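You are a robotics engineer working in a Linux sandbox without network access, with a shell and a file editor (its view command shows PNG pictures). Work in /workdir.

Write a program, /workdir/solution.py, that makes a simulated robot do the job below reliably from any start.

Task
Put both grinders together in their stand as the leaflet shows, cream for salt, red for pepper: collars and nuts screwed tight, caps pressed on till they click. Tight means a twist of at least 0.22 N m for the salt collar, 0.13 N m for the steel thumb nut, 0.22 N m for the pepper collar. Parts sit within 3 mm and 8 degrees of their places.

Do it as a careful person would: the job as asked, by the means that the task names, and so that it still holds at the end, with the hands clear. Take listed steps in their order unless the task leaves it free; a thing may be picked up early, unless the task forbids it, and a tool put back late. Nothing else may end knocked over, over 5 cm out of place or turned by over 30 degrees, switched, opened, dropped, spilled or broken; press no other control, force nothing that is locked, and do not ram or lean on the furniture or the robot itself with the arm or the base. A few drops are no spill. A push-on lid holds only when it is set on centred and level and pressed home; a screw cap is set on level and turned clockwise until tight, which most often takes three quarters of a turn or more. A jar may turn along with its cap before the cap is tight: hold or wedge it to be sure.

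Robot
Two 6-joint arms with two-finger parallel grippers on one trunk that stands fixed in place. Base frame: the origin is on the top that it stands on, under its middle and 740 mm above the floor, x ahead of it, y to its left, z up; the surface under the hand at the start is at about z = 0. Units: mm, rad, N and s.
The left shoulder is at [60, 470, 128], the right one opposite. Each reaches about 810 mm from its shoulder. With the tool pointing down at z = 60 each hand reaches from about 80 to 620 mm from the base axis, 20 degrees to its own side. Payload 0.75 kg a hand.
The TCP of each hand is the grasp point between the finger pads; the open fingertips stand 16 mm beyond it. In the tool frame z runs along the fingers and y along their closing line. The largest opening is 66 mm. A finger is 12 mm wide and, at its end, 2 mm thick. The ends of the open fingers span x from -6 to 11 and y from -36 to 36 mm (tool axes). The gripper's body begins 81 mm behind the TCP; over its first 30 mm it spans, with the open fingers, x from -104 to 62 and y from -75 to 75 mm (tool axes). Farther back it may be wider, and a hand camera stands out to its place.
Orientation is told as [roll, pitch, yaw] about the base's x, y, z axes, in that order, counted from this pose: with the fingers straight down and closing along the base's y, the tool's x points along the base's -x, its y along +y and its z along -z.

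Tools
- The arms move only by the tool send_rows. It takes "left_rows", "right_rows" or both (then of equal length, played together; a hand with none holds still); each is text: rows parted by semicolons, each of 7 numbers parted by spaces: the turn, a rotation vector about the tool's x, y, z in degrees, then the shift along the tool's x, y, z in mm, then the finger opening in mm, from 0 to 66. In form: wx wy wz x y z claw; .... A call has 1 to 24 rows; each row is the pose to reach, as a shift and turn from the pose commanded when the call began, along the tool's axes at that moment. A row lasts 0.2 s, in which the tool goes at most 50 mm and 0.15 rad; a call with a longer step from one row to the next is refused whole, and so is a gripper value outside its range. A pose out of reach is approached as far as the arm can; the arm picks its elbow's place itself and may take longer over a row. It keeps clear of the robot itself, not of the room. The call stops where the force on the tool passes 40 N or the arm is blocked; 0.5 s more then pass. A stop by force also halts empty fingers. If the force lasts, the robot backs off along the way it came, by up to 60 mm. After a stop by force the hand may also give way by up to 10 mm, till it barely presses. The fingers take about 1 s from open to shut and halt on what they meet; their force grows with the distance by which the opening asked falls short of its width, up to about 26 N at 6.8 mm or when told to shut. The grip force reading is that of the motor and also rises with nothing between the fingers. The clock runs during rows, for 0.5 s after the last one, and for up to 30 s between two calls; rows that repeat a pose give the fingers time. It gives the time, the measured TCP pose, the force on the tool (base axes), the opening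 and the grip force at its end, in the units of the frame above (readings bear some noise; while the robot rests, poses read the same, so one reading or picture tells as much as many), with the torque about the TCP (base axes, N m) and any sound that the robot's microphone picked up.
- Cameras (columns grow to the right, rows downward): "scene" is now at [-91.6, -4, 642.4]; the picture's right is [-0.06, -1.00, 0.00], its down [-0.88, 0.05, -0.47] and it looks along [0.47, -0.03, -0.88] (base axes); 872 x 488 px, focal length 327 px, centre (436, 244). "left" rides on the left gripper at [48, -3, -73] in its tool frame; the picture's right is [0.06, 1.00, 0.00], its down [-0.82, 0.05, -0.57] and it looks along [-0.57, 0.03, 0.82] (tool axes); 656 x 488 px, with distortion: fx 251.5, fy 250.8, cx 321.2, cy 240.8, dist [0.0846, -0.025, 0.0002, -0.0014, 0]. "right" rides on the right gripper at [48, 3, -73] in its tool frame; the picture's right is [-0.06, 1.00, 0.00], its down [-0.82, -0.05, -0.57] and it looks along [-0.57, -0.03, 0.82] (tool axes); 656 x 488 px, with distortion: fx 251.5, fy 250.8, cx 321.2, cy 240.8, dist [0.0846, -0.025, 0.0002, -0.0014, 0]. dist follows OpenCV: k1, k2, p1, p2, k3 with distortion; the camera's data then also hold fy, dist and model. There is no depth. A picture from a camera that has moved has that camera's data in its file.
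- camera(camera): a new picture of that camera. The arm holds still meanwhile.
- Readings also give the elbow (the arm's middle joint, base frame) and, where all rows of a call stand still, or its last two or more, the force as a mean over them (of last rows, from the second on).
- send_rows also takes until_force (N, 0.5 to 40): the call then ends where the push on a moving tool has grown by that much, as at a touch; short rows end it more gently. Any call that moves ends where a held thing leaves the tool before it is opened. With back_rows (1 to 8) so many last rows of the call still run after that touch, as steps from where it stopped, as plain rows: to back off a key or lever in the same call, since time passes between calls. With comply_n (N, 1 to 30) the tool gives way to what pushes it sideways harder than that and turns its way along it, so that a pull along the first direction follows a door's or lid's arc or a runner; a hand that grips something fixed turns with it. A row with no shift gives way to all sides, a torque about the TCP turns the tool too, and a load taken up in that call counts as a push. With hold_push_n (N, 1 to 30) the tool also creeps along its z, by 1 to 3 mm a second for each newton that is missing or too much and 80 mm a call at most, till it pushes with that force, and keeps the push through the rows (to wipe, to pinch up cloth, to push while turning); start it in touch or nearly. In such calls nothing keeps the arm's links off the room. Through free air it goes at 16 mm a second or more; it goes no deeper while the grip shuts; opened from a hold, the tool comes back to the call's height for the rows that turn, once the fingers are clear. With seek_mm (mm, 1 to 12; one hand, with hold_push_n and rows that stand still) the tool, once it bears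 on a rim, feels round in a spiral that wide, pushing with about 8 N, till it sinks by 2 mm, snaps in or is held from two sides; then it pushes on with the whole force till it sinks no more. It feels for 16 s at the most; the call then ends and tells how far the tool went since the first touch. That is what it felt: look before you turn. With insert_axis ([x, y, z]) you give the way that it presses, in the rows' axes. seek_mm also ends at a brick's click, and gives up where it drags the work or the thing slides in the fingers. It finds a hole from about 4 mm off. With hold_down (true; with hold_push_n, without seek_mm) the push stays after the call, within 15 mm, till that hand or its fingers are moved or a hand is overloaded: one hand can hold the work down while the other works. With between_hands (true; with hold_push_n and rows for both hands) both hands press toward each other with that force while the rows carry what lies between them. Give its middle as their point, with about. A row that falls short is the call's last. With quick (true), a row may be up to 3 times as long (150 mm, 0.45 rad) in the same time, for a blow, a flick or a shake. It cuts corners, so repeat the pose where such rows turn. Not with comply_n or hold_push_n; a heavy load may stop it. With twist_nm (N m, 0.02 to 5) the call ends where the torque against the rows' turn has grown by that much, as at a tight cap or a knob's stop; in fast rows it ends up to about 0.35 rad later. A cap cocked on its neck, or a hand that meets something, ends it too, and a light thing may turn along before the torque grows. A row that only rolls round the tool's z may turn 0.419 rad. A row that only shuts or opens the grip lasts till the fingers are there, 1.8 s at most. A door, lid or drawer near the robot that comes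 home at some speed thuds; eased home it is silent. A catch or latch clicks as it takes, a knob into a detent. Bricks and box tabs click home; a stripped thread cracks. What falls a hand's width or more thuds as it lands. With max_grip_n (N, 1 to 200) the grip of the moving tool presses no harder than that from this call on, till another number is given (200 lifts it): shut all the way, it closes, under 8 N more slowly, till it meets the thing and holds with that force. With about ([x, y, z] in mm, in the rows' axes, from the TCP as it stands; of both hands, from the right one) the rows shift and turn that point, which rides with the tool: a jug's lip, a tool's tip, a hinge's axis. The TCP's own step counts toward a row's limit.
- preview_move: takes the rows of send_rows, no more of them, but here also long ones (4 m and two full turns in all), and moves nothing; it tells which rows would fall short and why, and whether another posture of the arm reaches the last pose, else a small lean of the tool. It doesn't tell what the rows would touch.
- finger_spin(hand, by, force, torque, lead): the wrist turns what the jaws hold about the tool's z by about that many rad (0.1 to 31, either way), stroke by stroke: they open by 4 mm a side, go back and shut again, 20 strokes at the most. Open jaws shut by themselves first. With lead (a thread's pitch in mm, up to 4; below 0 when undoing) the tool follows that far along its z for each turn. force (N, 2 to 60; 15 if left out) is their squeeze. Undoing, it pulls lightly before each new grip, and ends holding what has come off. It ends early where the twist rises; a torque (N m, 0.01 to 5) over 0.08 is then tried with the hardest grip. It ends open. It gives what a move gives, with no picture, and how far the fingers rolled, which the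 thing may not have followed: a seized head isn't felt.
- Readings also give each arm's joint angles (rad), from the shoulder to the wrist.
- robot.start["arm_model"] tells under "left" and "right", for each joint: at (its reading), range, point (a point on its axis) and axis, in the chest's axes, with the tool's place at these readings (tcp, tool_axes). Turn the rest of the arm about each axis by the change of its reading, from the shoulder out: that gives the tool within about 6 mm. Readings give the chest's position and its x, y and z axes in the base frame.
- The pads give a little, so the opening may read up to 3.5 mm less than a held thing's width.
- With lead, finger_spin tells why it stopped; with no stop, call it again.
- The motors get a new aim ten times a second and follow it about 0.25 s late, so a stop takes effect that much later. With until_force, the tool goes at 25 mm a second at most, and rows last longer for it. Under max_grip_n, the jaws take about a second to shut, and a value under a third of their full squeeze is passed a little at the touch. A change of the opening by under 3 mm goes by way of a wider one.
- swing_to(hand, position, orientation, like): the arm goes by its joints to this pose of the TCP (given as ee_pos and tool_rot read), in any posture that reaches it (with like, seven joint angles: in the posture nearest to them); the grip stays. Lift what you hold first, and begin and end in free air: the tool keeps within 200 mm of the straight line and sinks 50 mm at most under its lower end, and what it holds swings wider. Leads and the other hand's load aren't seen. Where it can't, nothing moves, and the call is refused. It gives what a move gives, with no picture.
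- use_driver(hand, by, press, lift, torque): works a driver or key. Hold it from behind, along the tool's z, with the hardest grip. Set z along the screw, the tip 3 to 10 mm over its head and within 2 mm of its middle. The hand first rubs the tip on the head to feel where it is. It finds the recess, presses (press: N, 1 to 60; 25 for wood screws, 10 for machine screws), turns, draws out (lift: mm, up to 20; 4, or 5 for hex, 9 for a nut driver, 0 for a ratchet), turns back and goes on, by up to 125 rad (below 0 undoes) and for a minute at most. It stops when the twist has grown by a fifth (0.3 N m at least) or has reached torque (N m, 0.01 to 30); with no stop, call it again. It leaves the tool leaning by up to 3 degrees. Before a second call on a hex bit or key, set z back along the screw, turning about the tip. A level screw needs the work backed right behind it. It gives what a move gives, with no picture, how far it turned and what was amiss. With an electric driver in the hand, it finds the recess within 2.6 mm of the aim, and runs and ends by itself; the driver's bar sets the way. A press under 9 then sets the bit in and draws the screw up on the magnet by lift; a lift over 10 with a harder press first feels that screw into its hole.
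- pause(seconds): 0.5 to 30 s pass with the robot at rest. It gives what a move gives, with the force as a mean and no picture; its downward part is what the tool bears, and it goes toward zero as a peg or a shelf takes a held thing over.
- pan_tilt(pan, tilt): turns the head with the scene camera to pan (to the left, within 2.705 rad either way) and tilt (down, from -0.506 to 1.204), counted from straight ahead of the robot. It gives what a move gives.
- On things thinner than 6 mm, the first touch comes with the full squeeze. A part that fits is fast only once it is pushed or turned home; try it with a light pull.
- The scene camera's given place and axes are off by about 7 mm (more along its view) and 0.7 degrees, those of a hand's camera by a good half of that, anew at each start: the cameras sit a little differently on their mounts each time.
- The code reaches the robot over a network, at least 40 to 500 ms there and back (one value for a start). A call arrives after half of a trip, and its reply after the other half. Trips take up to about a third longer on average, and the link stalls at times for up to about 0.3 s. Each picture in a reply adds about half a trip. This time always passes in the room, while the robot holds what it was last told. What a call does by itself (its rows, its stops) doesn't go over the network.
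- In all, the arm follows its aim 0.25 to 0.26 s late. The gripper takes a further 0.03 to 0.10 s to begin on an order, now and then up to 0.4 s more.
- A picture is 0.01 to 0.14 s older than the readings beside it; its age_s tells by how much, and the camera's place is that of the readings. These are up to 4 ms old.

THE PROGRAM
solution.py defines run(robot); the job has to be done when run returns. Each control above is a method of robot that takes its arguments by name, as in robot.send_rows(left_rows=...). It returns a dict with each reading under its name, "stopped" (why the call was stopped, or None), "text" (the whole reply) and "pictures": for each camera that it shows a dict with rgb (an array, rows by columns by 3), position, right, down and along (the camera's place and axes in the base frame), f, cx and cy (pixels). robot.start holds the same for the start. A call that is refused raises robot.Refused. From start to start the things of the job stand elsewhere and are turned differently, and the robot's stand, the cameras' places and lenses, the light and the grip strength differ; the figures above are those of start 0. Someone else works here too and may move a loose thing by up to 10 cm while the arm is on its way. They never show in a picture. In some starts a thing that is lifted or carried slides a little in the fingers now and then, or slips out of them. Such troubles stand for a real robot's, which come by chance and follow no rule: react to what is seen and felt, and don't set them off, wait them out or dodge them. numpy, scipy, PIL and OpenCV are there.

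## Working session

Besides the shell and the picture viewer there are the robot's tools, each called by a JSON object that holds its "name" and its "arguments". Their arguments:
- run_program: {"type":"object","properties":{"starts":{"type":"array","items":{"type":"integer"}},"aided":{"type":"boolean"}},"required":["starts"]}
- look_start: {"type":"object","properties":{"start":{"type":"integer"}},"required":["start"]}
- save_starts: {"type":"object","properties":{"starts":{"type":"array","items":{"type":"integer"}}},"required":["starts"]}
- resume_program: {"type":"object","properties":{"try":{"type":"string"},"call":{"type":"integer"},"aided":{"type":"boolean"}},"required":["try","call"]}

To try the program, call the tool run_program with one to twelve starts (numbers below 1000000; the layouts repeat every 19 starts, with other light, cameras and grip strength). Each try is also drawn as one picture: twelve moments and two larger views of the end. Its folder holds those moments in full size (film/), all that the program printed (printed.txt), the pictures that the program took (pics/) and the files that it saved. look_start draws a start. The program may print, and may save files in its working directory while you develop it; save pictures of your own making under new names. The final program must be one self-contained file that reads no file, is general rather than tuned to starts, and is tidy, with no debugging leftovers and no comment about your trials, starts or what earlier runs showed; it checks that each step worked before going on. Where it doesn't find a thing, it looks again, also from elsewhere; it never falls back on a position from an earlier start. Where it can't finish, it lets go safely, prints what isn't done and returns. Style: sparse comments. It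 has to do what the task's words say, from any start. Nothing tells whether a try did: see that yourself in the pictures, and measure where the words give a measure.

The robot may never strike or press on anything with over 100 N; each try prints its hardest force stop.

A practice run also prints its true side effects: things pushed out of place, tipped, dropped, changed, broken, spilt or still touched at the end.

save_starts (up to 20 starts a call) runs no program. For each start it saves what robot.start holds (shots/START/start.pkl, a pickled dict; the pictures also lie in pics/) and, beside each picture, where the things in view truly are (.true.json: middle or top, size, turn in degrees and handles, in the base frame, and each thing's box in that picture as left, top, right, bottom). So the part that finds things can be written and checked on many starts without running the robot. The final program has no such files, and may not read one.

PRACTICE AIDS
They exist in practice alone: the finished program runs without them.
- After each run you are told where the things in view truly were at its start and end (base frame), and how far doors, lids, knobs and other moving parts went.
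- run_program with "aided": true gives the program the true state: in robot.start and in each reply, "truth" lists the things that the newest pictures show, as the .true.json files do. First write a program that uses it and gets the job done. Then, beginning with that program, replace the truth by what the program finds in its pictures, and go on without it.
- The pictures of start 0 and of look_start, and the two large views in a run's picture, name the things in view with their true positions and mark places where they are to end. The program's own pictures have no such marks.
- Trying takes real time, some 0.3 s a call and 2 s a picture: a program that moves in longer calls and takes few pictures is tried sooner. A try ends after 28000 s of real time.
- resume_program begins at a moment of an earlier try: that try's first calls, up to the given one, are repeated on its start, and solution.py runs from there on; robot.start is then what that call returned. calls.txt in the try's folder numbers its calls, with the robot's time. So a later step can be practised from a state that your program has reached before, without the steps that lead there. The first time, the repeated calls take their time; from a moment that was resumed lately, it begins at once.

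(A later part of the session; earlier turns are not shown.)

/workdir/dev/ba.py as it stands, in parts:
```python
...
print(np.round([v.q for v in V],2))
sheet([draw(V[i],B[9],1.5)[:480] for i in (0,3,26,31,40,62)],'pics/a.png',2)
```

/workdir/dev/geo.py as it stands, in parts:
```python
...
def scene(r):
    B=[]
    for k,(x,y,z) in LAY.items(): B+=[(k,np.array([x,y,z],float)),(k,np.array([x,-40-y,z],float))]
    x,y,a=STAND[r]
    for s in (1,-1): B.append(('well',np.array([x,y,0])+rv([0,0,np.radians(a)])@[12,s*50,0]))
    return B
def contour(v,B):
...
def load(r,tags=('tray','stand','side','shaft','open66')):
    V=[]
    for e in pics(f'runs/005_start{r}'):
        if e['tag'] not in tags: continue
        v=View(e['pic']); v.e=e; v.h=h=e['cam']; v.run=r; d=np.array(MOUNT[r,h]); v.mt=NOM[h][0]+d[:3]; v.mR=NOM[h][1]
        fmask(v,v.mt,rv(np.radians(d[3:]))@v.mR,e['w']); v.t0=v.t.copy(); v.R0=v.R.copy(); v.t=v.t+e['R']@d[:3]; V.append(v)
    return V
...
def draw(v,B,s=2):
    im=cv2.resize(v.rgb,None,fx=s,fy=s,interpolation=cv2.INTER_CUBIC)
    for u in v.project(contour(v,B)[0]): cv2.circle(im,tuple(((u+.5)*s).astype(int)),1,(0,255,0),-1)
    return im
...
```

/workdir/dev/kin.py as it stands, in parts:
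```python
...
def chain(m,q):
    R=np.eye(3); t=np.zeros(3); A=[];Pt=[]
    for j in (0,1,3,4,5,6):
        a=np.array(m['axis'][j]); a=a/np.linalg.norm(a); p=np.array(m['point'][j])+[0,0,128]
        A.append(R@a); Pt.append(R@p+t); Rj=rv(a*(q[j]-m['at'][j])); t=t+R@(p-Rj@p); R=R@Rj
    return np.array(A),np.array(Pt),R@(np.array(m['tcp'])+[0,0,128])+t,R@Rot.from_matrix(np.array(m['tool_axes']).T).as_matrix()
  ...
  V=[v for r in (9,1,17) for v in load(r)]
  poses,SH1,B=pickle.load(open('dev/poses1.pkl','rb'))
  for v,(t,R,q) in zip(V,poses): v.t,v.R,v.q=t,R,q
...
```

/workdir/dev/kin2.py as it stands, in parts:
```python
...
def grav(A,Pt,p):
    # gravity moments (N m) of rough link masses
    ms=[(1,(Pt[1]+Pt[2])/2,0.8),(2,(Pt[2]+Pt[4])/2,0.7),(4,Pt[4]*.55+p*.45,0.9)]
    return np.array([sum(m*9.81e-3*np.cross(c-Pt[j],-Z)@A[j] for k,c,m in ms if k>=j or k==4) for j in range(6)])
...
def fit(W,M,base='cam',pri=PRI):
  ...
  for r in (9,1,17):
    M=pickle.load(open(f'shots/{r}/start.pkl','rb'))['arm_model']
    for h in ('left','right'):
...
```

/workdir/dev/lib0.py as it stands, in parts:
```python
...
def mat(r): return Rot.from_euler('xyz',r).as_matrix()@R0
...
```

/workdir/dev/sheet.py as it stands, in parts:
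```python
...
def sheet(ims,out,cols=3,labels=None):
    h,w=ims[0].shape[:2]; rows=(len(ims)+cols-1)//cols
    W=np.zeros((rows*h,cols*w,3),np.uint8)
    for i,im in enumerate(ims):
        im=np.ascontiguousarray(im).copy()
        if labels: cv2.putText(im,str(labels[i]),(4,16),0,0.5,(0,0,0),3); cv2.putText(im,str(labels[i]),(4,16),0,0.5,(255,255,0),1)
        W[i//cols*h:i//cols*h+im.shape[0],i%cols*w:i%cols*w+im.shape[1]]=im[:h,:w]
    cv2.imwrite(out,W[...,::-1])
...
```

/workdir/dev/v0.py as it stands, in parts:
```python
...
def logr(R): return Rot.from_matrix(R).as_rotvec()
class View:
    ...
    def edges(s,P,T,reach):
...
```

```bash
cd /workdir; cat > dev/ba2.py <<'EOF'
from kin2 import *
V=[v for r in (9,1,17) for v in load(r)]
poses,SH1,B=pickle.load(open('dev/poses1.pkl','rb')); SH.update(SH1)
SH['seal']=dict(c=[[24.3,0.3],[24.5,3.5],[18,3.5],[18.2,0.1]],s=[],o=[[18,24.3,0,3.5]])
SH['washer']=dict(c=[[8.9,0.2],[8.9,4],[3.6,4]],s=[],o=[[3.6,8.9,0,4]])
SH['spring']=dict(c=[[5.6,0.5],[5.6,9.7],[4,9.7]],s=[[5.7,2,9]],o=[[4,5.6,0,9.7]])
SH['well']=dict(c=[[33,12],[33,30],[27,30],[27,12]],s=[[33,14,29]],o=[[27,33,12,30]])
for k in ('collar','head','cap','ring','cone','nut'):
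    c=SH[k]['c']
SH['collar']['o']=[[0,25.3,0,16],[16.2,20.5,16,20.3],[0,2.8,16,61]]; SH['ring']['o']=[[9,15,0,12.6]]; SH['cap']['o']=[[0,20.5,0,20],[0,18.7,20,22.3]]; SH['cone']['o']=[[3.6,8.6,0,13.5]]; SH['nut']['o']=[[3.2,10.4,0,10.2]]; SH['jar']['o']=[[0,26,0,60],[0,16.8,60,78]]
for v,(t,R,q) in zip(V,poses): v.t,v.R,v.q=t,R,q
M={r:pickle.load(open(f'shots/{r}/start.pkl','rb'))['arm_model'] for r in B}
def kinfit(show=False):
  for r in B:
    for h in ('left','right'):
        W=[v for v in V if v.run==r and v.h==h]
        for base in (('fk','ee','cam') if show else ('cam',)):
            x,res=fit(W,M[r][h],base)
            if show: print(r,h,base,np.median(abs(res),0)*1.48,np.degrees(x[:13]) if base=='cam' else '',x[13:] if base=='cam' else '')
kinfit()
for v in V:
    if v.q<.72: v.t,v.R=v.pt.copy(),v.pR.copy()
for r in B:
    B[r]=scene(r); x,y,a=STAND[r]
    for i,s in enumerate((1,-1)): B[r][20+i]=('well',np.array([x,y,0])+rv([0,0,np.radians(a)])@[8,s*52,0])
idx={}
def ix(k): return idx.setdefault(k,len(idx))
for k in SH:
    for ci in range(len(SH[k]['c'])): ix((k,ci,'r')); ix((k,ci,'z'))
    for si in range(len(SH[k]['s'])): ix((k,10+si,'r'))
for r in B:
    for bi in range(22): ix((r,bi,0)); ix((r,bi,1))
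cidx={(r,h):[ix(('cam',r,h,j)) for j in range(4)] for r in B for h in NOM}
NS=len(idx); N=NS+6*len(V); tot=np.zeros(N)
for it,reach in enumerate((5,4,4,3,3,3,2.5,2.5,2,2,2,1.5,1.5,1.5,1.5,1.5)):
    H=np.zeros((N,N)); b=np.zeros(N); allr=[]
    for i,v in enumerate(V):
        Bs=B[v.run]; P,T,U,I=contour(v,Bs); off,g,J,uv,n=v.edges(P,T,reach)
        A=np.zeros((len(P),NS+6)); A[:,NS:]=np.c_[-J,-np.cross(P-v.t,J)]
        e=uv-v.K[:2,2]; A[:,cidx[v.run,v.h]]=np.c_[(e*n).sum(1)/251,n,(e*n).sum(1)*(e*e).sum(1)/251**2*.005]
        for (bi,ci) in set(map(tuple,I)):
            s=(I[:,0]==bi)&(I[:,1]==ci); k=Bs[bi][0]
            A[s,idx[k,ci,'r']]=(J[s]*U[s]).sum(1)
            if ci<10: A[s,idx[k,ci,'z']]=J[s,2]
            A[s,idx[v.run,bi,0]]=J[s,0]; A[s,idx[v.run,bi,1]]=J[s,1]
        wt=np.minimum(g/8,1)/(1+(off/(reach/3))**2)/.5**2; k=np.r_[:NS,NS+6*i:NS+6*i+6]
        H[np.ix_(k,k)]+=A.T@(A*wt[:,None]); b[k]+=A.T@(wt*off); v.q=np.mean(abs(off)<.7); allr+=list(off)
        pr=np.r_[[1/1.**2]*3,[1/.005**2]*3]; k=k[-6:]; H[k,k]+=pr; b[k]+=pr*np.r_[v.pt-v.t,logr(v.pR@v.R.T)]
    for k,j in idx.items():
        pr=(1/.1**2 if k[1]<20 else 1/5**2) if isinstance(k[0],int) else 1/.3**2 if k[0]!='cam' else 1/2**2
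        H[j,j]+=pr; b[j]-=pr*tot[j]
    x=np.linalg.solve(H,b); tot+=x
    for i,v in enumerate(V):
        d=x[NS+6*i:][:6]; v.t=v.t+d[:3]; v.R=rv(d[3:])@v.R; c=x[cidx[v.run,v.h]]; v.K[0,0]+=c[0]; v.K[1,1]+=c[0]; v.K[:2,2]+=c[1:3]; v.dist[0]+=c[3]*.005
    for k,j in idx.items():
        if k[0]=='cam': pass
        elif isinstance(k[0],int): B[k[0]][k[1]][1][k[2]]+=x[j]
        elif k[1]<10: SH[k[0]]['c'][k[1]][k[2]=='z']+=x[j]
        else: SH[k[0]]['s'][k[1]-10][0]+=x[j]
    print(it,round(np.median(np.abs(allr)),3),end=' ',flush=True); kinfit()
    if it in (3,7):
        for v in V:
            if v.q<.65: v.t,v.R=v.pt.copy(),v.pR.copy()
print()
for k in cidx: print(k,tot[cidx[k]])
for k in SH: print(k,np.round(SH[k]['c'],2).tolist(),np.round(SH[k]['s'],2).tolist())
for r in B:
    x,y,a=STAND[r]; print([rv([0,0,-np.radians(a)])@(B[r][20+i][1]-[x,y,0]) for i in (0,1)],np.linalg.norm(B[r][20][1]-B[r][21][1]))
pickle.dump(([(v.t,v.R,v.q) for v in V],SH,B),open('dev/poses2.pkl','wb'))
print(np.round([v.q for v in V],2)); kinfit(True)
sheet([draw(V[i],B[9],1.5)[:480] for i in (0,3,26,31,40,62)],'pics/a.png',2)
EOF
time python3 dev/ba2.py
```

```text
0 0.406 1 0.308 2 0.282 3 0.264 4 0.253 5 0.233 6 0.221 7 0.206 8 0.201 9 0.203 10 0.2 11 0.195 12 0.192 13 0.19 14 0.191 15 0.19 
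(9, 'left') [ 0.93 -0.4   0.35 -0.01]
(9, 'right') [ 0.38 -0.19 -0.35  0.14]
(1, 'left') [ 0.57 -0.44 -0.05  0.02]
(1, 'right') [ 0.3  -0.3  -0.46  0.11]
(17, 'left') [ 0.67 -0.41  0.16 -0.02]
(17, 'right') [ 0.5  -0.23 -0.33  0.09]
jar [[26.14, 0.9], [25.97, 59.53], [16.77, 77.6], [15.65, 78.93]] [[26.03, 2.0, 59.0], [16.79, 63.0, 77.0]]
collar [[25.31, -0.08], [25.51, 16.22], [20.51, 20.58], [16.3, 20.19], [2.15, 60.6]] [[25.34, 1.0, 15.0], [2.84, 25.0, 60.0]]
head [[25.44, -0.19], [24.7, 30.42], [16.3, 33.93], [14.17, 34.03], [3.16, 29.67]] [[25.36, 2.0, 29.0]]
seal [[24.53, 3.48], [24.53, 3.48], [18.11, 3.09], [18.81, -0.44]] []
cap [[20.4, -0.03], [20.53, 19.71], [20.53, 19.72]] [[20.47, 2.0, 19.0]]
ring [[14.92, 0.14], [15.07, 12.59], [9.11, 11.92]] [[14.98, 2.0, 12.0]]
cone [[8.63, 13.42], [3.86, 12.98]] [[8.58, 7.0, 13.0]]
nut [[10.6, 0.7], [10.48, 10.06], [3.14, 10.24]] [[10.17, 2.0, 10.0]]
washer [[8.95, 3.78], [8.94, 3.86], [3.71, 3.68]] []
spring [[5.58, 1.25], [4.3, 9.52], [4.29, 9.51]] [[5.88, 2.0, 9.0]]
well [[32.94, 11.98], [32.84, 29.44], [26.93, 27.85], [26.88, 12.64]] [[32.65, 14.0, 29.0]]
[array([ 7.94, 52.58,  0.  ]), array([  7.18, -51.33,   0.  ])] 103.91043260273914
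[array([ 8.11, 52.19,  0.  ]), array([  7.23, -51.84,   0.  ])] 104.03779277678935
[array([ 7.98, 52.27,  0.  ]), array([  7.76, -51.81,   0.  ])] 104.08171394429777
[0.82 0.78 0.8  0.81 0.75 0.78 0.82 0.78 0.82 0.78 0.8  0.81 0.77 0.79 0.79 0.78 0.82 0.79 0.79 0.85 0.83 0.81 0.77 0.68 0.77 0.85 0.73 0.77 0.75 0.74 0.75 0.77 0.83
 0.78 0.88 0.87 0.86 0.85 0.85 0.85 0.84 0.86 0.87 0.88 0.86 0.84 0.82 0.88 0.86 0.87 0.86 0.86 0.87 0.84 0.83 0.86 0.86 0.82 0.79 0.79 0.79 0.83 0.78 0.84 0.85 0.83
 0.85 0.8  0.89 0.88 0.88 0.87 0.85 0.9  0.86 0.85 0.87 0.86 0.86 0.87 0.89 0.86 0.89 0.86 0.89 0.86 0.88 0.88 0.87 0.9  0.81 0.79 0.84 0.86 0.82 0.77 0.85 0.81 0.84
 0.85 0.88 0.83 0.9  0.89 0.9  0.85 0.9  0.9  0.88 0.89 0.89 0.92 0.89 0.89 0.85 0.89 0.89 0.89 0.9  0.88 0.89 0.88 0.87 0.89 0.87 0.87 0.8  0.82 0.81 0.86 0.86 0.85
 0.83 0.85 0.88 0.85 0.88 0.85 0.87 0.92 0.85 0.88 0.84 0.83 0.88 0.85 0.86 0.86 0.87 0.86 0.89 0.83 0.86 0.85 0.88 0.87 0.89 0.91 0.83 0.78 0.83 0.85 0.83 0.8  0.87
 0.83 0.85 0.81 0.86 0.83 0.89 0.86 0.88 0.87 0.9  0.87 0.86 0.88 0.87 0.94 0.87 0.88 0.85 0.87 0.9  0.87 0.85 0.87 0.92 0.88 0.83 0.88 0.9  0.87 0.79 0.78 0.83 0.82
 0.84 0.86 0.85 0.8  0.87 0.84]
9 left fk [0.58 0.66 0.55 0.13 0.11 0.08]  
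9 left ee [0.55 0.57 0.39 0.11 0.12 0.08]  
9 left cam [0.21 0.27 0.19 0.08 0.08 0.05] [ 0.15 -0.06 -0.18 -0.16 -1.03  1.68 -0.01  0.04  0.34  0.36  0.18  0.01 -0.05] [ 1.04  0.02 -0.6  -1.61 -0.48 -0.11]
9 right fk [0.48 0.44 0.37 0.12 0.08 0.07]  
9 right ee [0.35 0.36 0.25 0.1  0.08 0.1 ]  
9 right cam [0.15 0.2  0.19 0.05 0.08 0.03] [-0.39 -0.42  0.61  1.48 -0.96  0.04  0.02 -0.06 -0.   -0.1  -0.14 -0.03  0.02] [ 0.72 -0.11 -0.96 -0.88 -0.84  0.45]
1 left fk [0.42 0.45 0.19 0.1  0.09 0.06]  
1 left ee [0.29 0.27 0.26 0.08 0.12 0.05]  
1 left cam [0.37 0.25 0.34 0.06 0.12 0.06] [-1.56 -0.87  0.52  5.06 -0.6  -1.38  0.03 -0.03  0.88  0.39  0.14 -0.11 -0.01] [ 0.77  0.18 -0.39 -0.05  2.51 -0.28]
1 right fk [0.34 0.42 0.31 0.08 0.05 0.06]  
1 right ee [0.17 0.17 0.11 0.04 0.06 0.06]  
1 right cam [0.13 0.21 0.17 0.05 0.08 0.03] [-0.47  0.08 -0.23  1.42  0.22  1.84  0.01 -0.01  0.01  0.    0.   -0.04  0.05] [ 0.66  0.07 -0.33 -0.11 -0.49  0.23]
17 left fk [0.25 0.29 0.28 0.07 0.12 0.06]  
17 left ee [0.23 0.18 0.18 0.07 0.13 0.06]  
17 left cam [0.27 0.34 0.26 0.06 0.09 0.04] [-0.66 -0.33  0.34  2.17  0.35 -0.75  0.04 -0.05  0.42  0.22  0.07  0.04  0.01] [ 0.73  0.02 -0.31  0.91  1.4  -0.15]
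17 right fk [0.5  0.46 0.33 0.11 0.23 0.06]  
17 right ee [0.41 0.24 0.29 0.12 0.22 0.05]  
17 right cam [0.33 0.19 0.25 0.1  0.24 0.04] [-0.52 -0.42  0.63  1.99 -1.81 -2.64  0.04 -0.03 -0.17 -0.09 -0.18 -0.48 -0.12] [ 1.48  0.28 -0.86 -3.11  0.09  0.4 ]
real	0m40.184s
user	1m15.268s
sys	0m1.029s
```

View /workdir/pics/a.png

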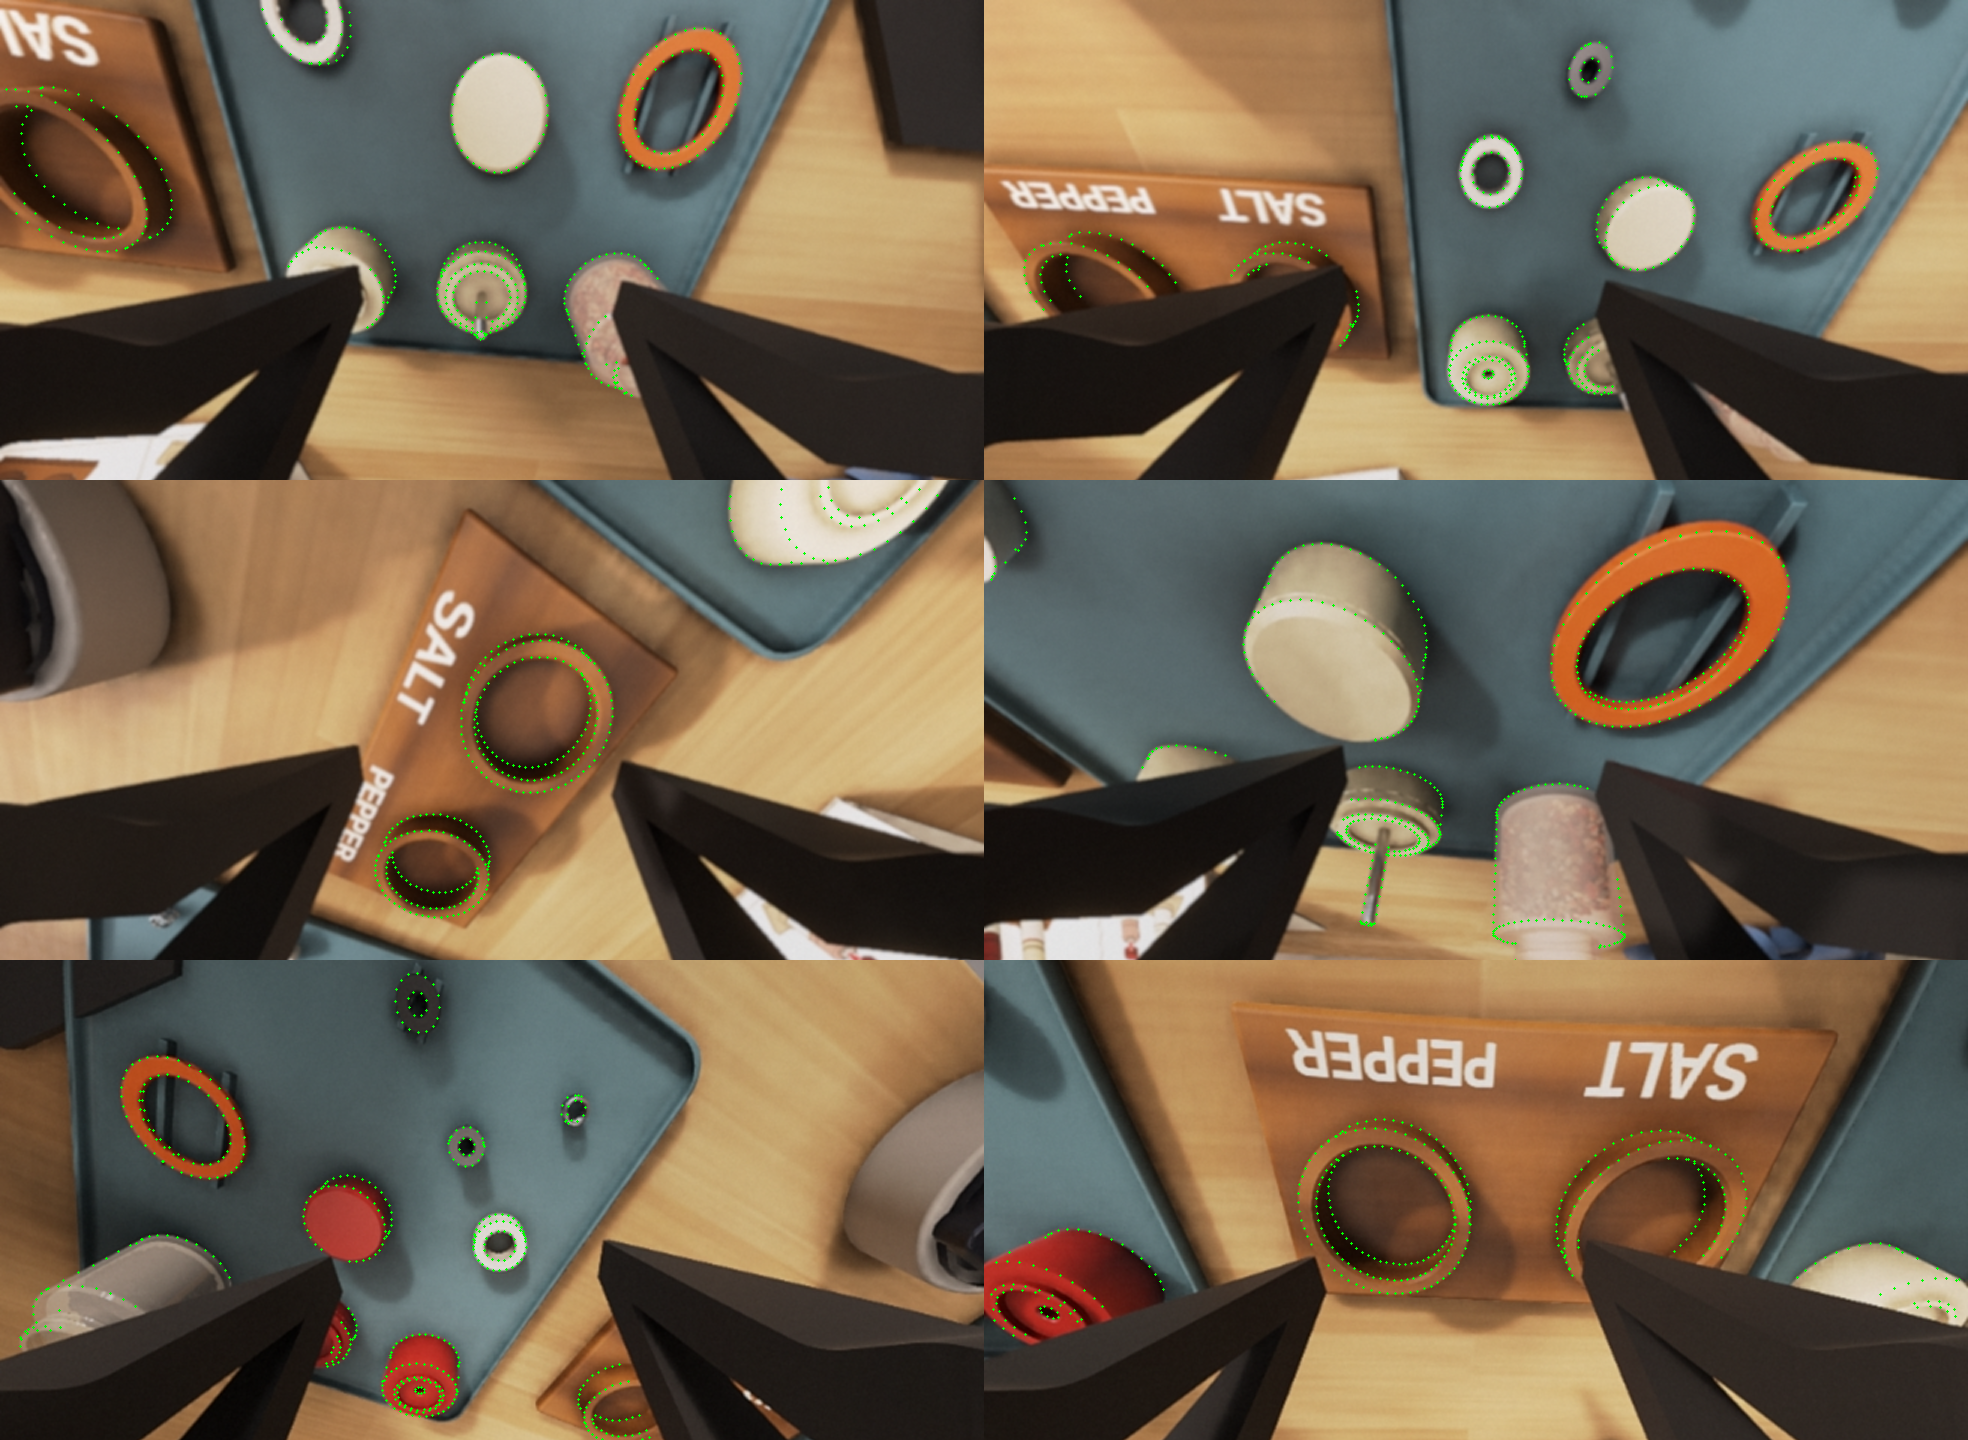

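```bash
cd /workdir; cat > dev/fric.py <<'EOF'
from kin2 import *
J6=[0,1,3,4,5,6]
def ik(M,q,p,R):
    q=np.array(q,float)
    for i in range(5):
        A,Pt,p0,R0_=chain(M,q); q[J6]+=np.linalg.solve(np.r_[np.cross(A,p0-Pt).T,A.T],np.r_[p-p0,logr(R@R0_.T)])
    return q[J6]
if __name__=='__main__':
  run,s,lo,hi=sys.argv[1],int(sys.argv[2]),int(sys.argv[3]),int(sys.argv[4])
  M=pickle.load(open(f'shots/{s}/start.pkl','rb'))['arm_model']
  log=[e for e in pickle.load(open(f'{run}/log.pkl','rb')) if e['kind']!='pic']; last=None
  np.set_printoptions(precision=1,formatter={'float':lambda x:f'{x:6.1f}'})
  for e in log[lo:hi]:
    h=e['hand']; r=e['r']; q=np.array(r[h+'_joint angles']); qc=ik(M[h],q,e['cp'],e['cR']); qe=ik(M[h],q,np.array(r[h+'_ee_pos']),mat(r[h+'_tool_rot']))
    A,Pt,p,R=chain(M[h],q)
    if last is not None: print(h[0],r['time'],'dcmd',(qc-last)*1e3,'err',(q[J6]-qc)*1e3,'ee',(qe-q[J6])*1e3,grav(A,Pt,p)[1:3])
    last=qc
EOF
python3 dev/fric.py runs/004_start9 9 3 75;  python3 dev/fric.py runs/005_start9 9 2 44
```

```text
l 21.8 dcmd [  -4.2    2.2   -3.3   -0.0    1.1   -4.2] err [   3.7    3.6   17.7    1.9   -2.6    1.5] ee [  -1.2    0.4   -0.9   -0.1   -0.3    0.3] [   6.8    3.7]
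l 23.2 dcmd [  -4.2    2.2   -3.4   -0.0    1.2   -4.2] err [   2.9    3.4   18.0    1.9   -2.8    2.7] ee [  -0.2    0.1   -1.2   -0.2    0.3   -0.8] [   6.8    3.7]
l 24.5 dcmd [  -4.2    2.2   -3.4   -0.0    1.2   -4.2] err [   3.1    2.2   17.5    1.9   -3.9    2.9] ee [   0.5    0.0    0.3   -0.2    1.9   -0.1] [   6.8    3.7]
l 25.7 dcmd [  -4.2    2.3   -3.5   -0.0    1.2   -4.2] err [   4.3    1.9   19.9    1.9   -3.2    4.1] ee [   0.3   -0.7   -0.6   -0.3    0.5   -0.3] [   6.8    3.7]
l 27.0 dcmd [  -4.2    2.3   -3.5   -0.0    1.2   -4.2] err [   4.5    1.6   21.5    1.9   -4.4    3.3] ee [  -1.0   -1.0    1.5   -0.3   -0.2   -0.6] [   6.8    3.7]
l 28.3 dcmd [  -4.2    2.3   -3.6   -0.0    1.3   -4.2] err [   5.7    2.3   20.1   -0.1   -3.7    3.4] ee [  -1.5   -1.0    0.8    1.4   -1.6   -2.1] [   6.8    3.7]
l 29.5 dcmd [  -4.2    2.4   -3.7   -0.0    1.3   -4.2] err [   2.9    1.9   19.8   -0.1   -4.9    2.6] ee [   0.2    1.4   -0.6    1.5    1.4   -0.4] [   6.8    3.7]
l 30.8 dcmd [  -4.2    2.4   -3.7   -0.0    1.3   -4.2] err [   3.0    1.5   22.5   -0.1   -4.3    2.7] ee [   0.5   -0.5    0.6    1.3   -2.8   -0.1] [   6.8    3.7]
l 32.0 dcmd [   4.2   -2.4    3.7    0.0   -1.3    4.2] err [  -1.1    5.9   14.8   -0.1   -2.9   -1.4] ee [   0.3   -1.1    1.7    1.3   -1.4   -0.3] [   6.9    3.7]
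l 33.3 dcmd [   4.2   -2.4    3.7    0.0   -1.3    4.2] err [  -1.3    8.3   11.1   -0.1   -1.7   -1.6] ee [  -0.3   -0.7    1.1   -0.6   -1.0    0.8] [   6.9    3.7]
l 34.5 dcmd [   4.2   -2.3    3.6    0.0   -1.3    4.2] err [  -2.5   10.6    7.5   -0.1   -0.4   -2.7] ee [   0.6   -0.3    0.5   -0.6   -0.8   -0.2] [   6.9    3.7]
l 35.8 dcmd [   4.2   -2.3    3.5    0.0   -1.2    4.2] err [  -1.7   12.9    3.9   -0.1    0.8   -0.9] ee [   0.6   -1.1    2.0   -0.5   -1.5   -1.2] [   6.9    3.7]
l 37.0 dcmd [   4.2   -2.3    3.5    0.0   -1.2    4.2] err [  -1.9   15.2    5.5   -0.1    0.1   -2.1] ee [   0.3   -1.2    1.2   -0.0    0.3   -0.4] [   6.9    3.7]
l 38.2 dcmd [   4.2   -2.2    3.4    0.0   -1.2    4.2] err [  -4.1   17.4    2.0   -0.1    1.2   -2.3] ee [   0.4   -1.1    1.8    0.0   -0.3   -0.4] [   6.9    3.7]
l 39.5 dcmd [   4.2   -2.2    3.4    0.0   -1.2    4.2] err [  -3.3   19.6    0.7   -0.1    2.4   -3.5] ee [  -0.5   -0.4   -1.0    0.1   -0.2    0.8] [   6.9    3.6]
l 40.7 dcmd [   4.2   -2.2    3.3    0.0   -1.1    4.2] err [  -2.5   21.8    0.4   -0.1    3.6   -2.8] ee [  -0.2   -1.1    0.1    0.6   -0.7    1.1] [   6.9    3.6]
l 42.0 dcmd [   4.2   -2.1    3.2    0.0   -1.1    4.2] err [  -2.7   23.9   -0.8   -0.1    4.7   -3.0] ee [  -1.2   -0.0   -1.8   -0.2    0.3   -0.0] [   6.8    3.6]
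l 43.2 dcmd [   4.2   -2.1    3.2    0.0   -1.1    4.2] err [  -2.0   24.0   -2.0   -0.1    5.8   -2.3] ee [  -0.6    0.4   -1.3   -0.1   -0.6   -1.4] [   6.8    3.6]
l 44.5 dcmd [   4.3   -2.0    3.1    0.0   -1.1    4.3] err [  -1.2   26.0   -3.1   -0.1    4.8   -1.5] ee [   0.2   -0.7    0.8    0.3    0.4   -0.5] [   6.8    3.6]
l 45.8 dcmd [   4.3   -2.0    3.0    0.0   -1.0    4.3] err [  -2.5   28.0    0.8   -0.1    2.9   -1.8] ee [  -0.3   -1.0    0.7    0.9    0.8   -2.0] [   6.8    3.6]
l 47.0 dcmd [   4.3   -2.0    3.0    0.0   -1.0    4.3] err [  -0.8   28.0   -1.1   -0.1    3.9   -1.0] ee [  -0.7    0.8   -0.1    1.1    0.7    0.6] [   6.8    3.6]
l 48.2 dcmd [   4.3   -1.9    2.9    0.0   -1.0    4.3] err [  -2.1   29.9   -2.1   -0.1    4.9   -0.3] ee [   0.9    0.5   -0.9   -0.7    0.1   -0.0] [   6.8    3.6]
l 49.5 dcmd [   4.3   -1.9    2.9    0.0   -1.0    4.3] err [  -1.4   31.8    2.1   -0.1    1.9   -0.6] ee [  -0.2   -1.5    1.3   -0.2   -0.1    0.0] [   6.8    3.6]
l 50.9 dcmd [   4.3   -1.9    2.8    0.0   -1.0    4.3] err [  -3.7   31.6   -0.7   -0.1    2.8   -1.9] ee [   1.0    0.4    0.4   -0.1    0.9    0.1] [   6.8    3.6]
l 52.2 dcmd [  -4.3    1.9   -2.8   -0.0    1.0   -4.3] err [   2.6   29.8    4.1   -0.1    1.9    2.4] ee [  -0.9   -0.4   -1.4   -0.1    1.4    0.2] [   6.8    3.6]
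l 53.4 dcmd [  -4.3    1.9   -2.9   -0.0    1.0   -4.3] err [   4.9   26.9    4.9   -0.1    0.9    3.7] ee [  -0.2    0.8   -0.4   -0.2    2.2   -0.1] [   6.8    3.6]
l 54.7 dcmd [  -4.3    1.9   -2.9   -0.0    1.0   -4.3] err [   2.2   25.0    7.9   -0.1   -0.1    2.0] ee [   0.7   -0.0    0.5   -0.7    0.2   -0.1] [   6.8    3.6]
l 56.0 dcmd [  -4.3    2.0   -3.0   -0.0    1.0   -4.3] err [   4.5   23.0   10.8   -0.1   -1.1    5.2] ee [   0.0    0.0   -0.2   -0.7    0.8   -1.8] [   6.8    3.6]
l 57.2 dcmd [  -4.3    2.0   -3.0   -0.0    1.0   -4.3] err [   3.8   21.0   11.9   -0.1   -0.2    2.5] ee [   0.1   -1.3    1.0    0.8   -1.4    0.4] [   6.8    3.6]
l 58.5 dcmd [  -4.3    2.0   -3.1   -0.0    1.1   -4.3] err [   3.0   19.0   14.0   -0.1   -1.2    0.7] ee [   0.1   -1.3    0.7    0.7   -0.0    1.4] [   6.8    3.6]
l 59.8 dcmd [  -4.2    2.1   -3.2   -0.0    1.1   -4.2] err [   3.3   16.9   10.2   -0.1    0.7    2.0] ee [  -0.0   -0.6   -0.8   -1.0   -0.1    0.1] [   6.8    3.6]
l 61.0 dcmd [  -4.2    2.1   -3.2   -0.0    1.1   -4.2] err [   2.5   14.8   11.4   -0.1   -0.4    1.2] ee [   0.1   -0.1   -0.9   -1.1    1.5    0.2] [   6.8    3.6]
l 62.2 dcmd [  -1.2   -7.8   11.9   -0.0   -4.1   -1.2] err [   3.6   22.6    2.5   -0.1    0.6    2.4] ee [   0.1   -1.2    0.8   -1.2   -0.0    0.2] [   6.8    3.6]
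l 63.4 dcmd [  -1.2   -7.7   11.7   -0.0   -4.0   -1.2] err [   3.8   30.3    4.8   -0.1    0.6    3.6] ee [  -0.0   -0.5   -1.4   -0.2    1.4    0.1] [   6.8    3.6]
l 64.7 dcmd [  -1.2   -7.7   11.6   -0.0   -3.9   -1.2] err [   5.0   32.0   -0.8   -0.1    3.5    2.7] ee [  -0.6    0.0    1.4   -0.2   -0.9    1.5] [   6.8    3.6]
l 65.9 dcmd [  -1.2   -7.6   11.4   -0.0   -3.8   -1.2] err [   4.2   31.6    2.8   -0.1    0.4    3.9] ee [   0.0    0.4   -1.0   -0.3    1.1    0.2] [   6.7    3.6]
l 67.2 dcmd [  -1.2   -7.5   11.3   -0.0   -3.7   -1.2] err [   3.4   30.1    2.5   -0.1    2.1    3.1] ee [   0.7    0.9   -1.6   -0.3    1.3    0.9] [   6.7    3.6]
l 68.4 dcmd [  -1.2   -7.5   11.2   -0.0   -3.7   -1.2] err [   4.6   30.6    3.3   -0.1    0.8    2.3] ee [  -0.7   -0.6   -0.1   -0.6   -0.7    0.4] [   6.7    3.6]
l 69.7 dcmd [  -1.2   -7.4   11.0   -0.0   -3.6   -1.2] err [   3.8   34.0   -0.7   -0.1    2.4    3.6] ee [   0.6   -0.4   -1.7   -0.4    1.6   -0.3] [   6.6    3.6]
l 71.0 dcmd [  -1.2   -7.4   10.9   -0.0   -3.5   -1.2] err [   4.0   33.4    0.4   -0.1    1.9    3.8] ee [  -0.0   -0.8   -0.7   -0.5    1.1   -0.9] [   6.6    3.6]
l 72.2 dcmd [   1.2    7.4  -10.9    0.0    3.5    1.2] err [   2.8   24.0   11.3   -0.1   -1.6    2.6] ee [  -0.8   -1.3    0.7    0.3    0.1   -1.5] [   6.6    3.6]
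l 73.5 dcmd [   1.2    7.4  -11.0    0.0    3.6    1.2] err [   1.6   14.6   15.3   -0.1   -1.2    1.3] ee [  -0.4    0.8   -1.0   -0.2   -0.4   -1.2] [   6.6    3.7]
l 74.8 dcmd [   1.2    7.5  -11.2    0.0    3.7    1.2] err [   0.4    7.1   16.5   -0.1   -2.9    0.1] ee [  -0.4    1.6   -0.7   -0.9   -0.5   -1.2] [   6.6    3.7]
l 76.0 dcmd [   1.2    7.5  -11.3    0.0    3.7    1.2] err [  -0.8    6.6   15.8   -0.1   -3.6   -1.1] ee [  -0.5   -0.2   -1.2   -0.3   -0.2   -1.3] [   6.6    3.7]
l 77.3 dcmd [   1.2    7.6  -11.4    0.0    3.8    1.2] err [  -2.0    6.0   11.2   -0.1   -0.5   -2.3] ee [  -0.4   -0.1    0.0   -0.2    0.4    0.8] [   6.7    3.7]
l 78.5 dcmd [   1.2    7.7  -11.6    0.0    3.9    1.2] err [  -3.2    5.3   13.8   -0.1   -2.4   -3.4] ee [  -0.5   -0.6    1.3   -0.2   -0.3    0.7] [   6.7    3.7]
l 79.7 dcmd [   1.2    7.7  -11.7    0.0    4.0    1.2] err [  -3.4    2.6   18.5   -0.1   -4.4   -1.6] ee [  -0.2   -0.2    1.8   -0.2   -1.2   -1.0] [   6.7    3.7]
l 81.0 dcmd [   1.2    7.8  -11.9    0.0    4.1    1.2] err [  -2.5    1.8   20.4   -0.1   -3.4   -2.8] ee [  -0.6   -0.1    0.6   -0.2   -2.1    0.6] [   6.8    3.7]
l 82.2 dcmd [   1.1    7.9  -12.0    0.0    4.2    1.1] err [  -3.7    2.9   19.4   -0.1   -4.6   -3.9] ee [  -0.7   -0.7    0.4   -0.2   -0.3    0.5] [   6.8    3.7]
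l 83.5 dcmd [   1.1    7.9  -12.2    0.0    4.3    1.1] err [  -2.8    4.0   16.6   -0.1   -2.9   -3.1] ee [  -1.2    0.6   -1.9   -0.1    0.6   -0.0] [   6.8    3.7]
l 84.8 dcmd [   1.1    8.0  -12.4    0.0    4.4    1.1] err [  -1.9    8.0   11.0   -0.1   -2.3   -2.2] ee [  -1.6   -0.0    0.2   -0.1    0.2   -0.4] [   6.9    3.7]
l 86.0 dcmd [   1.1    8.1  -12.6    0.0    4.5    1.1] err [  -3.1    6.9   13.6   -0.1   -3.7   -2.3] ee [   0.3    0.3   -0.5   -2.1    0.8    0.3] [   6.9    3.6]
l 87.2 dcmd [   1.1    8.2  -12.8    0.0    4.6    1.1] err [  -3.2    5.7   15.3   -0.1   -3.3   -3.4] ee [   0.7   -0.9    1.1   -2.1   -0.6    1.7] [   7.0    3.6]
l 88.4 dcmd [   1.1    8.3  -12.9    0.0    4.7    1.1] err [  -4.3    6.4   13.3   -0.1   -2.0   -2.5] ee [   0.9   -0.3    0.4   -2.1   -0.4   -0.1] [   7.0    3.6]
l 89.6 dcmd [   1.1    8.4  -13.2    0.0    4.8    1.1] err [  -3.4    6.1   13.4   -0.1   -1.8   -3.6] ee [  -0.5   -0.7    1.7   -2.0   -1.3    0.5] [   7.1    3.6]
l 90.9 dcmd [   1.1    8.4  -13.4    0.0    4.9    1.1] err [  -4.4    6.6   12.8   -0.1   -1.7   -4.7] ee [   0.9   -0.6    0.9   -2.0   -0.7    1.9] [   7.1    3.6]
l 92.2 dcmd [  -1.1   -8.4   13.4   -0.0   -4.9   -1.1] err [  -3.4   15.1   -1.6   -0.1    3.2   -3.6] ee [   1.0    0.3    0.5   -2.0   -0.2    2.0] [   7.1    3.6]
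l 93.4 dcmd [  -1.1   -8.4   13.2   -0.0   -4.8   -1.1] err [  -2.3   23.4   -7.7   -0.1    8.0   -2.5] ee [   0.7    0.7   -2.0   -1.4    0.9    1.7] [   7.1    3.6]
l 94.6 dcmd [  -1.1   -8.3   12.9   -0.0   -4.7   -1.1] err [  -1.2   31.7   -6.7   -0.1    5.7   -1.4] ee [  -0.0   -0.4    0.6    0.5    0.2    1.2] [   7.1    3.6]
l 95.8 dcmd [  -1.1   -8.2   12.8   -0.0   -4.6   -1.1] err [  -0.1   34.9   -4.4   -0.1    5.3   -0.3] ee [  -0.0    1.2   -0.6   -0.8    0.9    1.0] [   7.1    3.6]
l 97.1 dcmd [  -1.1   -8.1   12.6   -0.0   -4.5   -1.1] err [   1.1   32.0    3.0   -0.1    0.7    0.8] ee [   0.4   -1.4    2.3   -1.1   -2.2    1.4] [   7.0    3.6]
l 98.4 dcmd [  -1.1   -8.0   12.4   -0.0   -4.4   -1.1] err [   2.2   33.0    0.6   -0.1    0.1    1.9] ee [   0.6    0.7    0.3   -1.1   -0.3    1.7] [   7.0    3.6]
l 99.7 dcmd [  -1.1   -7.9   12.2   -0.0   -4.3   -1.1] err [   3.3   32.9   -0.6   -0.1    2.4    3.1] ee [  -0.1   -0.9    1.3   -1.2   -0.8   -1.0] [   6.9    3.6]
l 100.9 dcmd [  -1.1   -7.9   12.0   -0.0   -4.2   -1.1] err [   2.5   33.8    0.4   -0.1    1.6    2.2] ee [   0.6   -0.7    0.2   -1.1    1.1   -0.3] [   6.9    3.6]
l 102.1 dcmd [   0.0    0.8   -8.0    0.0    7.1    0.0] err [   2.5   30.9   10.4   -0.1   -5.6    2.2] ee [   0.5   -0.6   -0.2   -1.2    0.4   -0.4] [   6.9    3.6]
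l 103.4 dcmd [   0.0    0.9   -8.1    0.0    7.2    0.0] err [   2.5   28.0   18.5   -0.1   -5.8    2.2] ee [   0.3   -0.3    0.2   -0.6   -0.4    0.4] [   6.9    3.6]
l 104.6 dcmd [   0.0    1.0   -8.2    0.0    7.2    0.0] err [   2.5   27.1   16.7   -0.1   -6.0    2.2] ee [   0.2    0.2    0.8   -0.7    0.6    0.3] [   6.9    3.6]
l 105.8 dcmd [   0.0    1.0   -8.3    0.0    7.3    0.0] err [   2.5   26.0   18.0   -0.1   -4.3    2.2] ee [   0.2    0.7   -2.0   -0.7    0.9    0.3] [   6.9    3.6]
l 107.2 dcmd [   0.0    1.1   -8.4    0.0    7.3    0.0] err [   2.5   23.9   19.4   -0.1   -4.6    2.2] ee [   0.7   -1.0    1.4   -1.0   -1.8   -0.3] [   6.9    3.6]
l 108.4 dcmd [   0.0    1.2   -8.5    0.0    7.4    0.0] err [   2.5   22.8   16.9   -0.1   -4.9    2.2] ee [   0.4   -0.9    2.5   -1.2   -1.0   -0.6] [   6.9    3.6]
l 109.7 dcmd [   0.0    1.2   -8.6    0.0    7.4    0.0] err [   2.5   21.5   20.5   -0.1   -7.3    2.2] ee [   0.4   -0.6   -0.7   -1.4   -0.1    0.4] [   6.9    3.6]
l 8.1 dcmd [   1.4   26.6   -7.4    3.7    1.8    4.6] err [  -2.3   -0.3   10.5   -2.9   -0.4   -0.8] ee [  -1.1    0.3   -0.4   -0.1   -1.0    1.1] [   3.2    3.5]
l 9.3 dcmd [  -0.0   -0.0    0.0    0.0   -0.0    0.0] err [  -2.3    3.7    8.5   -2.9   -0.4    2.2] ee [  -0.6   -0.1   -0.4   -0.4    1.8   -0.4] [   3.2    3.5]
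l 11.7 dcmd [   0.0    0.0    0.0    0.0    0.0    0.0] err [  -2.3    3.7    8.5   -2.9    0.6    2.2] ee [  -0.2   -0.9   -0.3    0.6   -0.1   -2.2] [   3.2    3.5]
l 14.0 dcmd [  -0.0   -0.0    0.0   -0.0    0.0   -0.0] err [  -0.3    3.7    8.5   -2.9    0.6    2.2] ee [  -2.0   -0.6   -0.6    0.6   -0.2   -2.0] [   3.2    3.5]
l 16.2 dcmd [   0.0    0.0    0.0    0.0    0.0    0.0] err [  -0.3    3.7    8.5   -2.9    0.6    2.2] ee [  -1.2    0.6   -1.4   -0.4    1.1    1.0] [   3.2    3.5]
l 18.4 dcmd [   0.0   -0.0    0.0    0.0    0.0    0.0] err [  -0.3    3.7    8.5   -2.9    0.6    4.2] ee [  -1.1    0.2   -0.9   -0.4    1.1   -0.9] [   3.2    3.5]
l 21.6 dcmd [ 274.9  244.7 -212.1 -122.5 -101.2 1206.7] err [  -5.2    2.0   16.6    5.6   -1.2   -8.5] ee [   0.8   -0.4    0.7   -0.6    0.1   -0.5] [   4.6    3.5]
l 24.4 dcmd [-260.5 -115.2   24.3  134.9  146.9 -922.3] err [   2.4   21.2    7.3   -2.3   -5.1    3.8] ee [   0.3   -0.3    0.2   -1.1    1.1    1.4] [   4.1    3.6]
l 26.8 dcmd [ 239.1   43.4   -2.8   -4.8  -49.2 -129.2] err [  -6.7    8.8   10.1    1.5    1.1    2.0] ee [   0.7   -1.7    2.2    1.3   -0.6   -1.0] [   4.3    3.5]
l 29.2 dcmd [-177.7 -124.4   67.7  234.5  226.4 -271.8] err [   4.0   13.2    3.4   -6.0   -7.3    3.7] ee [  -0.8   -0.2    0.1    0.7    0.7   -1.2] [   3.5    3.5]
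l 31.7 dcmd [ -53.0  202.3 -197.3 -232.5 -158.4 -313.3] err [   1.0   -1.1   15.7    7.5    8.1    3.0] ee [  -0.3    0.3   -0.1    1.0    1.0    0.1] [   4.7    3.6]
l 34.3 dcmd [  47.6 -291.4  288.5   -6.0  -14.3 -463.6] err [   0.4   19.3   -1.8   -0.5   -2.6    8.6] ee [   0.1    0.5   -0.2    1.9    0.3    0.2] [   3.1    3.6]
l 36.7 dcmd [ 271.0  229.0 -181.7   14.5  190.2  337.2] err [  -3.6    2.3   17.9   -6.0  -10.8   -5.6] ee [  -0.1   -0.3   -0.6    0.0    1.9   -0.1] [   4.1    3.4]
l 39.4 dcmd [-256.6 -174.7   80.4  -13.7 -129.1  129.3] err [  -0.0   15.9    3.6    5.7    1.4   -3.9] ee [  -0.4    0.3    0.6    0.1   -0.3    1.1] [   3.4    3.6]
l 42.8 dcmd [ 256.7  150.1 -121.9  -26.2  -17.4 1346.7] err [  -3.7   -0.2   15.5    4.9   -0.3   -4.6] ee [  -0.2    0.8   -1.0   -0.9    1.1   -1.3] [   4.2    3.6]
l 47.3 dcmd [  62.1 -264.6  238.1 -188.7   54.0 -1727.7] err [  -6.8   17.4   -2.7    6.6    6.7   -1.9] ee [   1.5   -0.5   -1.2   -1.0   -0.2    1.0] [   2.7    3.6]
l 51.6 dcmd [-209.7  -26.5   57.6  190.0  -55.9 1441.9] err [   3.9    9.8    2.8   -3.5    4.6   -6.8] ee [  -0.7   -0.1    0.4   -0.1    0.1   -0.4] [   2.5    3.6]
l 56.3 dcmd [  83.8  235.4 -253.8   36.5   24.1 -1854.0] err [  -0.9    0.4   17.5   -4.0   -5.5    6.3] ee [   0.3    0.4   -1.9   -0.5    1.3    0.6] [   3.9    3.6]
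l 59.1 dcmd [-231.7  203.1 -169.8  -88.8  207.1  299.7] err [   5.8   -0.7   19.3    0.9   -6.6   -4.4] ee [   0.5   -1.6    1.4   -0.5   -0.5    1.4] [   4.9    3.4]
l 62.2 dcmd [  48.0  -21.5  -10.9   65.4 -224.1  948.2] err [  -2.2   24.7   11.2    2.4    3.5   -4.6] ee [  -0.8   -0.6   -1.7    0.1    1.7   -0.8] [   5.1    3.6]
l 65.1 dcmd [-170.2 -305.7  270.5   33.3   13.3 -778.3] err [  13.0   21.4   -6.3   -6.8    0.2   17.7] ee [  -0.7    0.4   -0.8   -1.0   -0.0   -0.5] [   3.3    3.6]
l 68.6 dcmd [ 109.5  -75.0  195.5  -53.8 -254.5 1089.9] err [  -6.5   17.4   -0.8    4.9    4.7   -9.2] ee [   0.8   -0.7    0.5    0.1   -0.2    2.4] [   2.8    3.6]
l 71.0 dcmd [ 310.0  186.2 -182.7   15.4  141.8  456.0] err [  -8.5   -0.8   22.9   -1.5   -9.1  -15.2] ee [  -0.7   -0.8   -0.1    0.9    1.2    1.3] [   3.7    3.5]
l 73.9 dcmd [-295.1  109.1 -219.5   24.6  121.3 -972.5] err [   5.6    0.1   20.4   -2.1  -10.4    8.3] ee [  -0.8   -1.3    0.9    1.0    2.3    0.5] [   4.5    3.6]
l 76.7 dcmd [-228.4   27.7  107.5  143.2   25.9 -882.8] err [   1.0    1.4    3.9   -3.3   -8.3    3.1] ee [   0.9   -0.4   -0.2    0.4    0.8   -0.3] [   4.4    3.4]
l 79.3 dcmd [ 184.2 -219.0  205.2 -150.5 -140.4  718.0] err [  -4.2   20.3    0.7    0.2    0.1   -6.9] ee [  -1.8   -2.2    1.9    1.5   -0.8   -0.5] [   3.3    3.5]
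l 81.7 dcmd [ 174.0  198.5 -301.2  -10.9   83.9  250.5] err [  -4.2    0.9   20.9    3.1   -5.8   -5.4] ee [  -0.4   -0.9    1.9   -0.4   -1.0   -1.5] [   4.5    3.6]
l 84.0 dcmd [  39.6 -313.8  412.3  107.0 -165.3   56.5] err [ -10.8   11.7    1.7   -3.0    4.5   -9.9] ee [   1.2   -1.2   -0.0   -0.1    0.2   -0.4] [   2.7    3.6]
l 86.1 dcmd [  -0.0  -19.0  -63.6   -2.7   82.2    8.6] err [ -10.8    7.7   21.2    0.7   -2.6  -13.5] ee [   2.1    0.2   -0.0   -1.2    0.2    1.3] [   2.6    3.6]
l 88.5 dcmd [ -58.5  700.6 -838.7  -76.3  211.2 -955.3] err [   2.7    0.1   27.9    1.0  -11.8    0.8] ee [   0.1   -1.0   -0.8    0.3    2.0    1.6] [   6.6    3.7]
l 90.5 dcmd [   0.0   -0.0   -0.3   -0.0    0.3    0.0] err [   2.7    3.1   21.2    1.0   -8.2    0.8] ee [   0.4    0.2   -0.8    0.2   -1.2   -0.1] [   6.7    3.7]
l 92.2 dcmd [  53.9  -95.8  177.4  -28.9  -80.8  445.5] err [  -4.3   29.9    5.8    4.0   -2.4   -2.8] ee [   0.5   -0.6   -1.0   -1.6    1.5    0.4] [   6.2    3.6]
l 94.4 dcmd [  -0.0   -6.4  -48.9    0.0   55.3   -0.4] err [  -2.3   25.3   26.8    1.9  -12.7   -0.4] ee [  -0.5   -0.7    1.4   -1.6   -0.0   -0.7] [   6.2    3.6]
l 96.2 dcmd [ 135.1  148.1  -38.3  -18.6 -128.4  688.0] err [  -1.4    3.2   18.1   -0.5    3.7   -2.4] ee [  -0.1   -0.4    0.6    0.2    0.0   -2.3] [   6.8    3.6]
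l 98.5 dcmd [  -0.0  -19.7 -126.9    0.5  146.5   -3.7] err [   0.6   22.8   21.0   -1.0   -4.8   -0.7] ee [  -0.7   -0.0   -0.3    0.3    0.6    0.9] [   6.9    3.7]
l 100.9 dcmd [-121.5  -63.8  232.7   60.8 -155.5 -1082.6] err [   1.1   33.7   -3.7   -0.8    5.7    2.0] ee [   0.8    0.5    0.5   -1.1   -0.8    0.5] [   6.5    3.6]
l 103.1 dcmd [   0.0  -22.6 -127.9   -0.8  150.3    5.4] err [   1.1   28.2   16.2    0.0   -0.7   -2.4] ee [   0.8    0.1    0.1    0.8   -1.3    1.2] [   6.4    3.6]
l 105.0 dcmd [  64.4  294.0 -530.5  -60.0  219.8  614.3] err [  -2.3    3.2   22.7    2.0   -6.5    1.3] ee [   0.6    1.9   -1.2    0.8    2.2    0.8] [   7.8    3.7]
l 107.1 dcmd [   0.0  -16.0  110.2    0.2  -94.1    2.4] err [  -2.3   19.2   -0.5    1.8    3.6    3.0] ee [   0.8    1.3   -1.1   -0.6    1.0   -0.2] [   7.8    3.7]
l 108.9 dcmd [ -20.7 -285.1  673.6   36.3 -374.9 -526.0] err [   1.4   35.4   -7.1   -2.5    3.5    4.9] ee [   0.6   -1.5    2.0   -1.2   -0.4    1.4] [   6.3    3.5]
l 111.1 dcmd [   0.0  -46.5 -173.2   -0.6  219.6    2.5] err [  -0.6   20.9   25.0   -2.0   -8.2    2.4] ee [   1.1   -0.1    0.6   -0.2    0.5    0.3] [   6.1    3.6]
```

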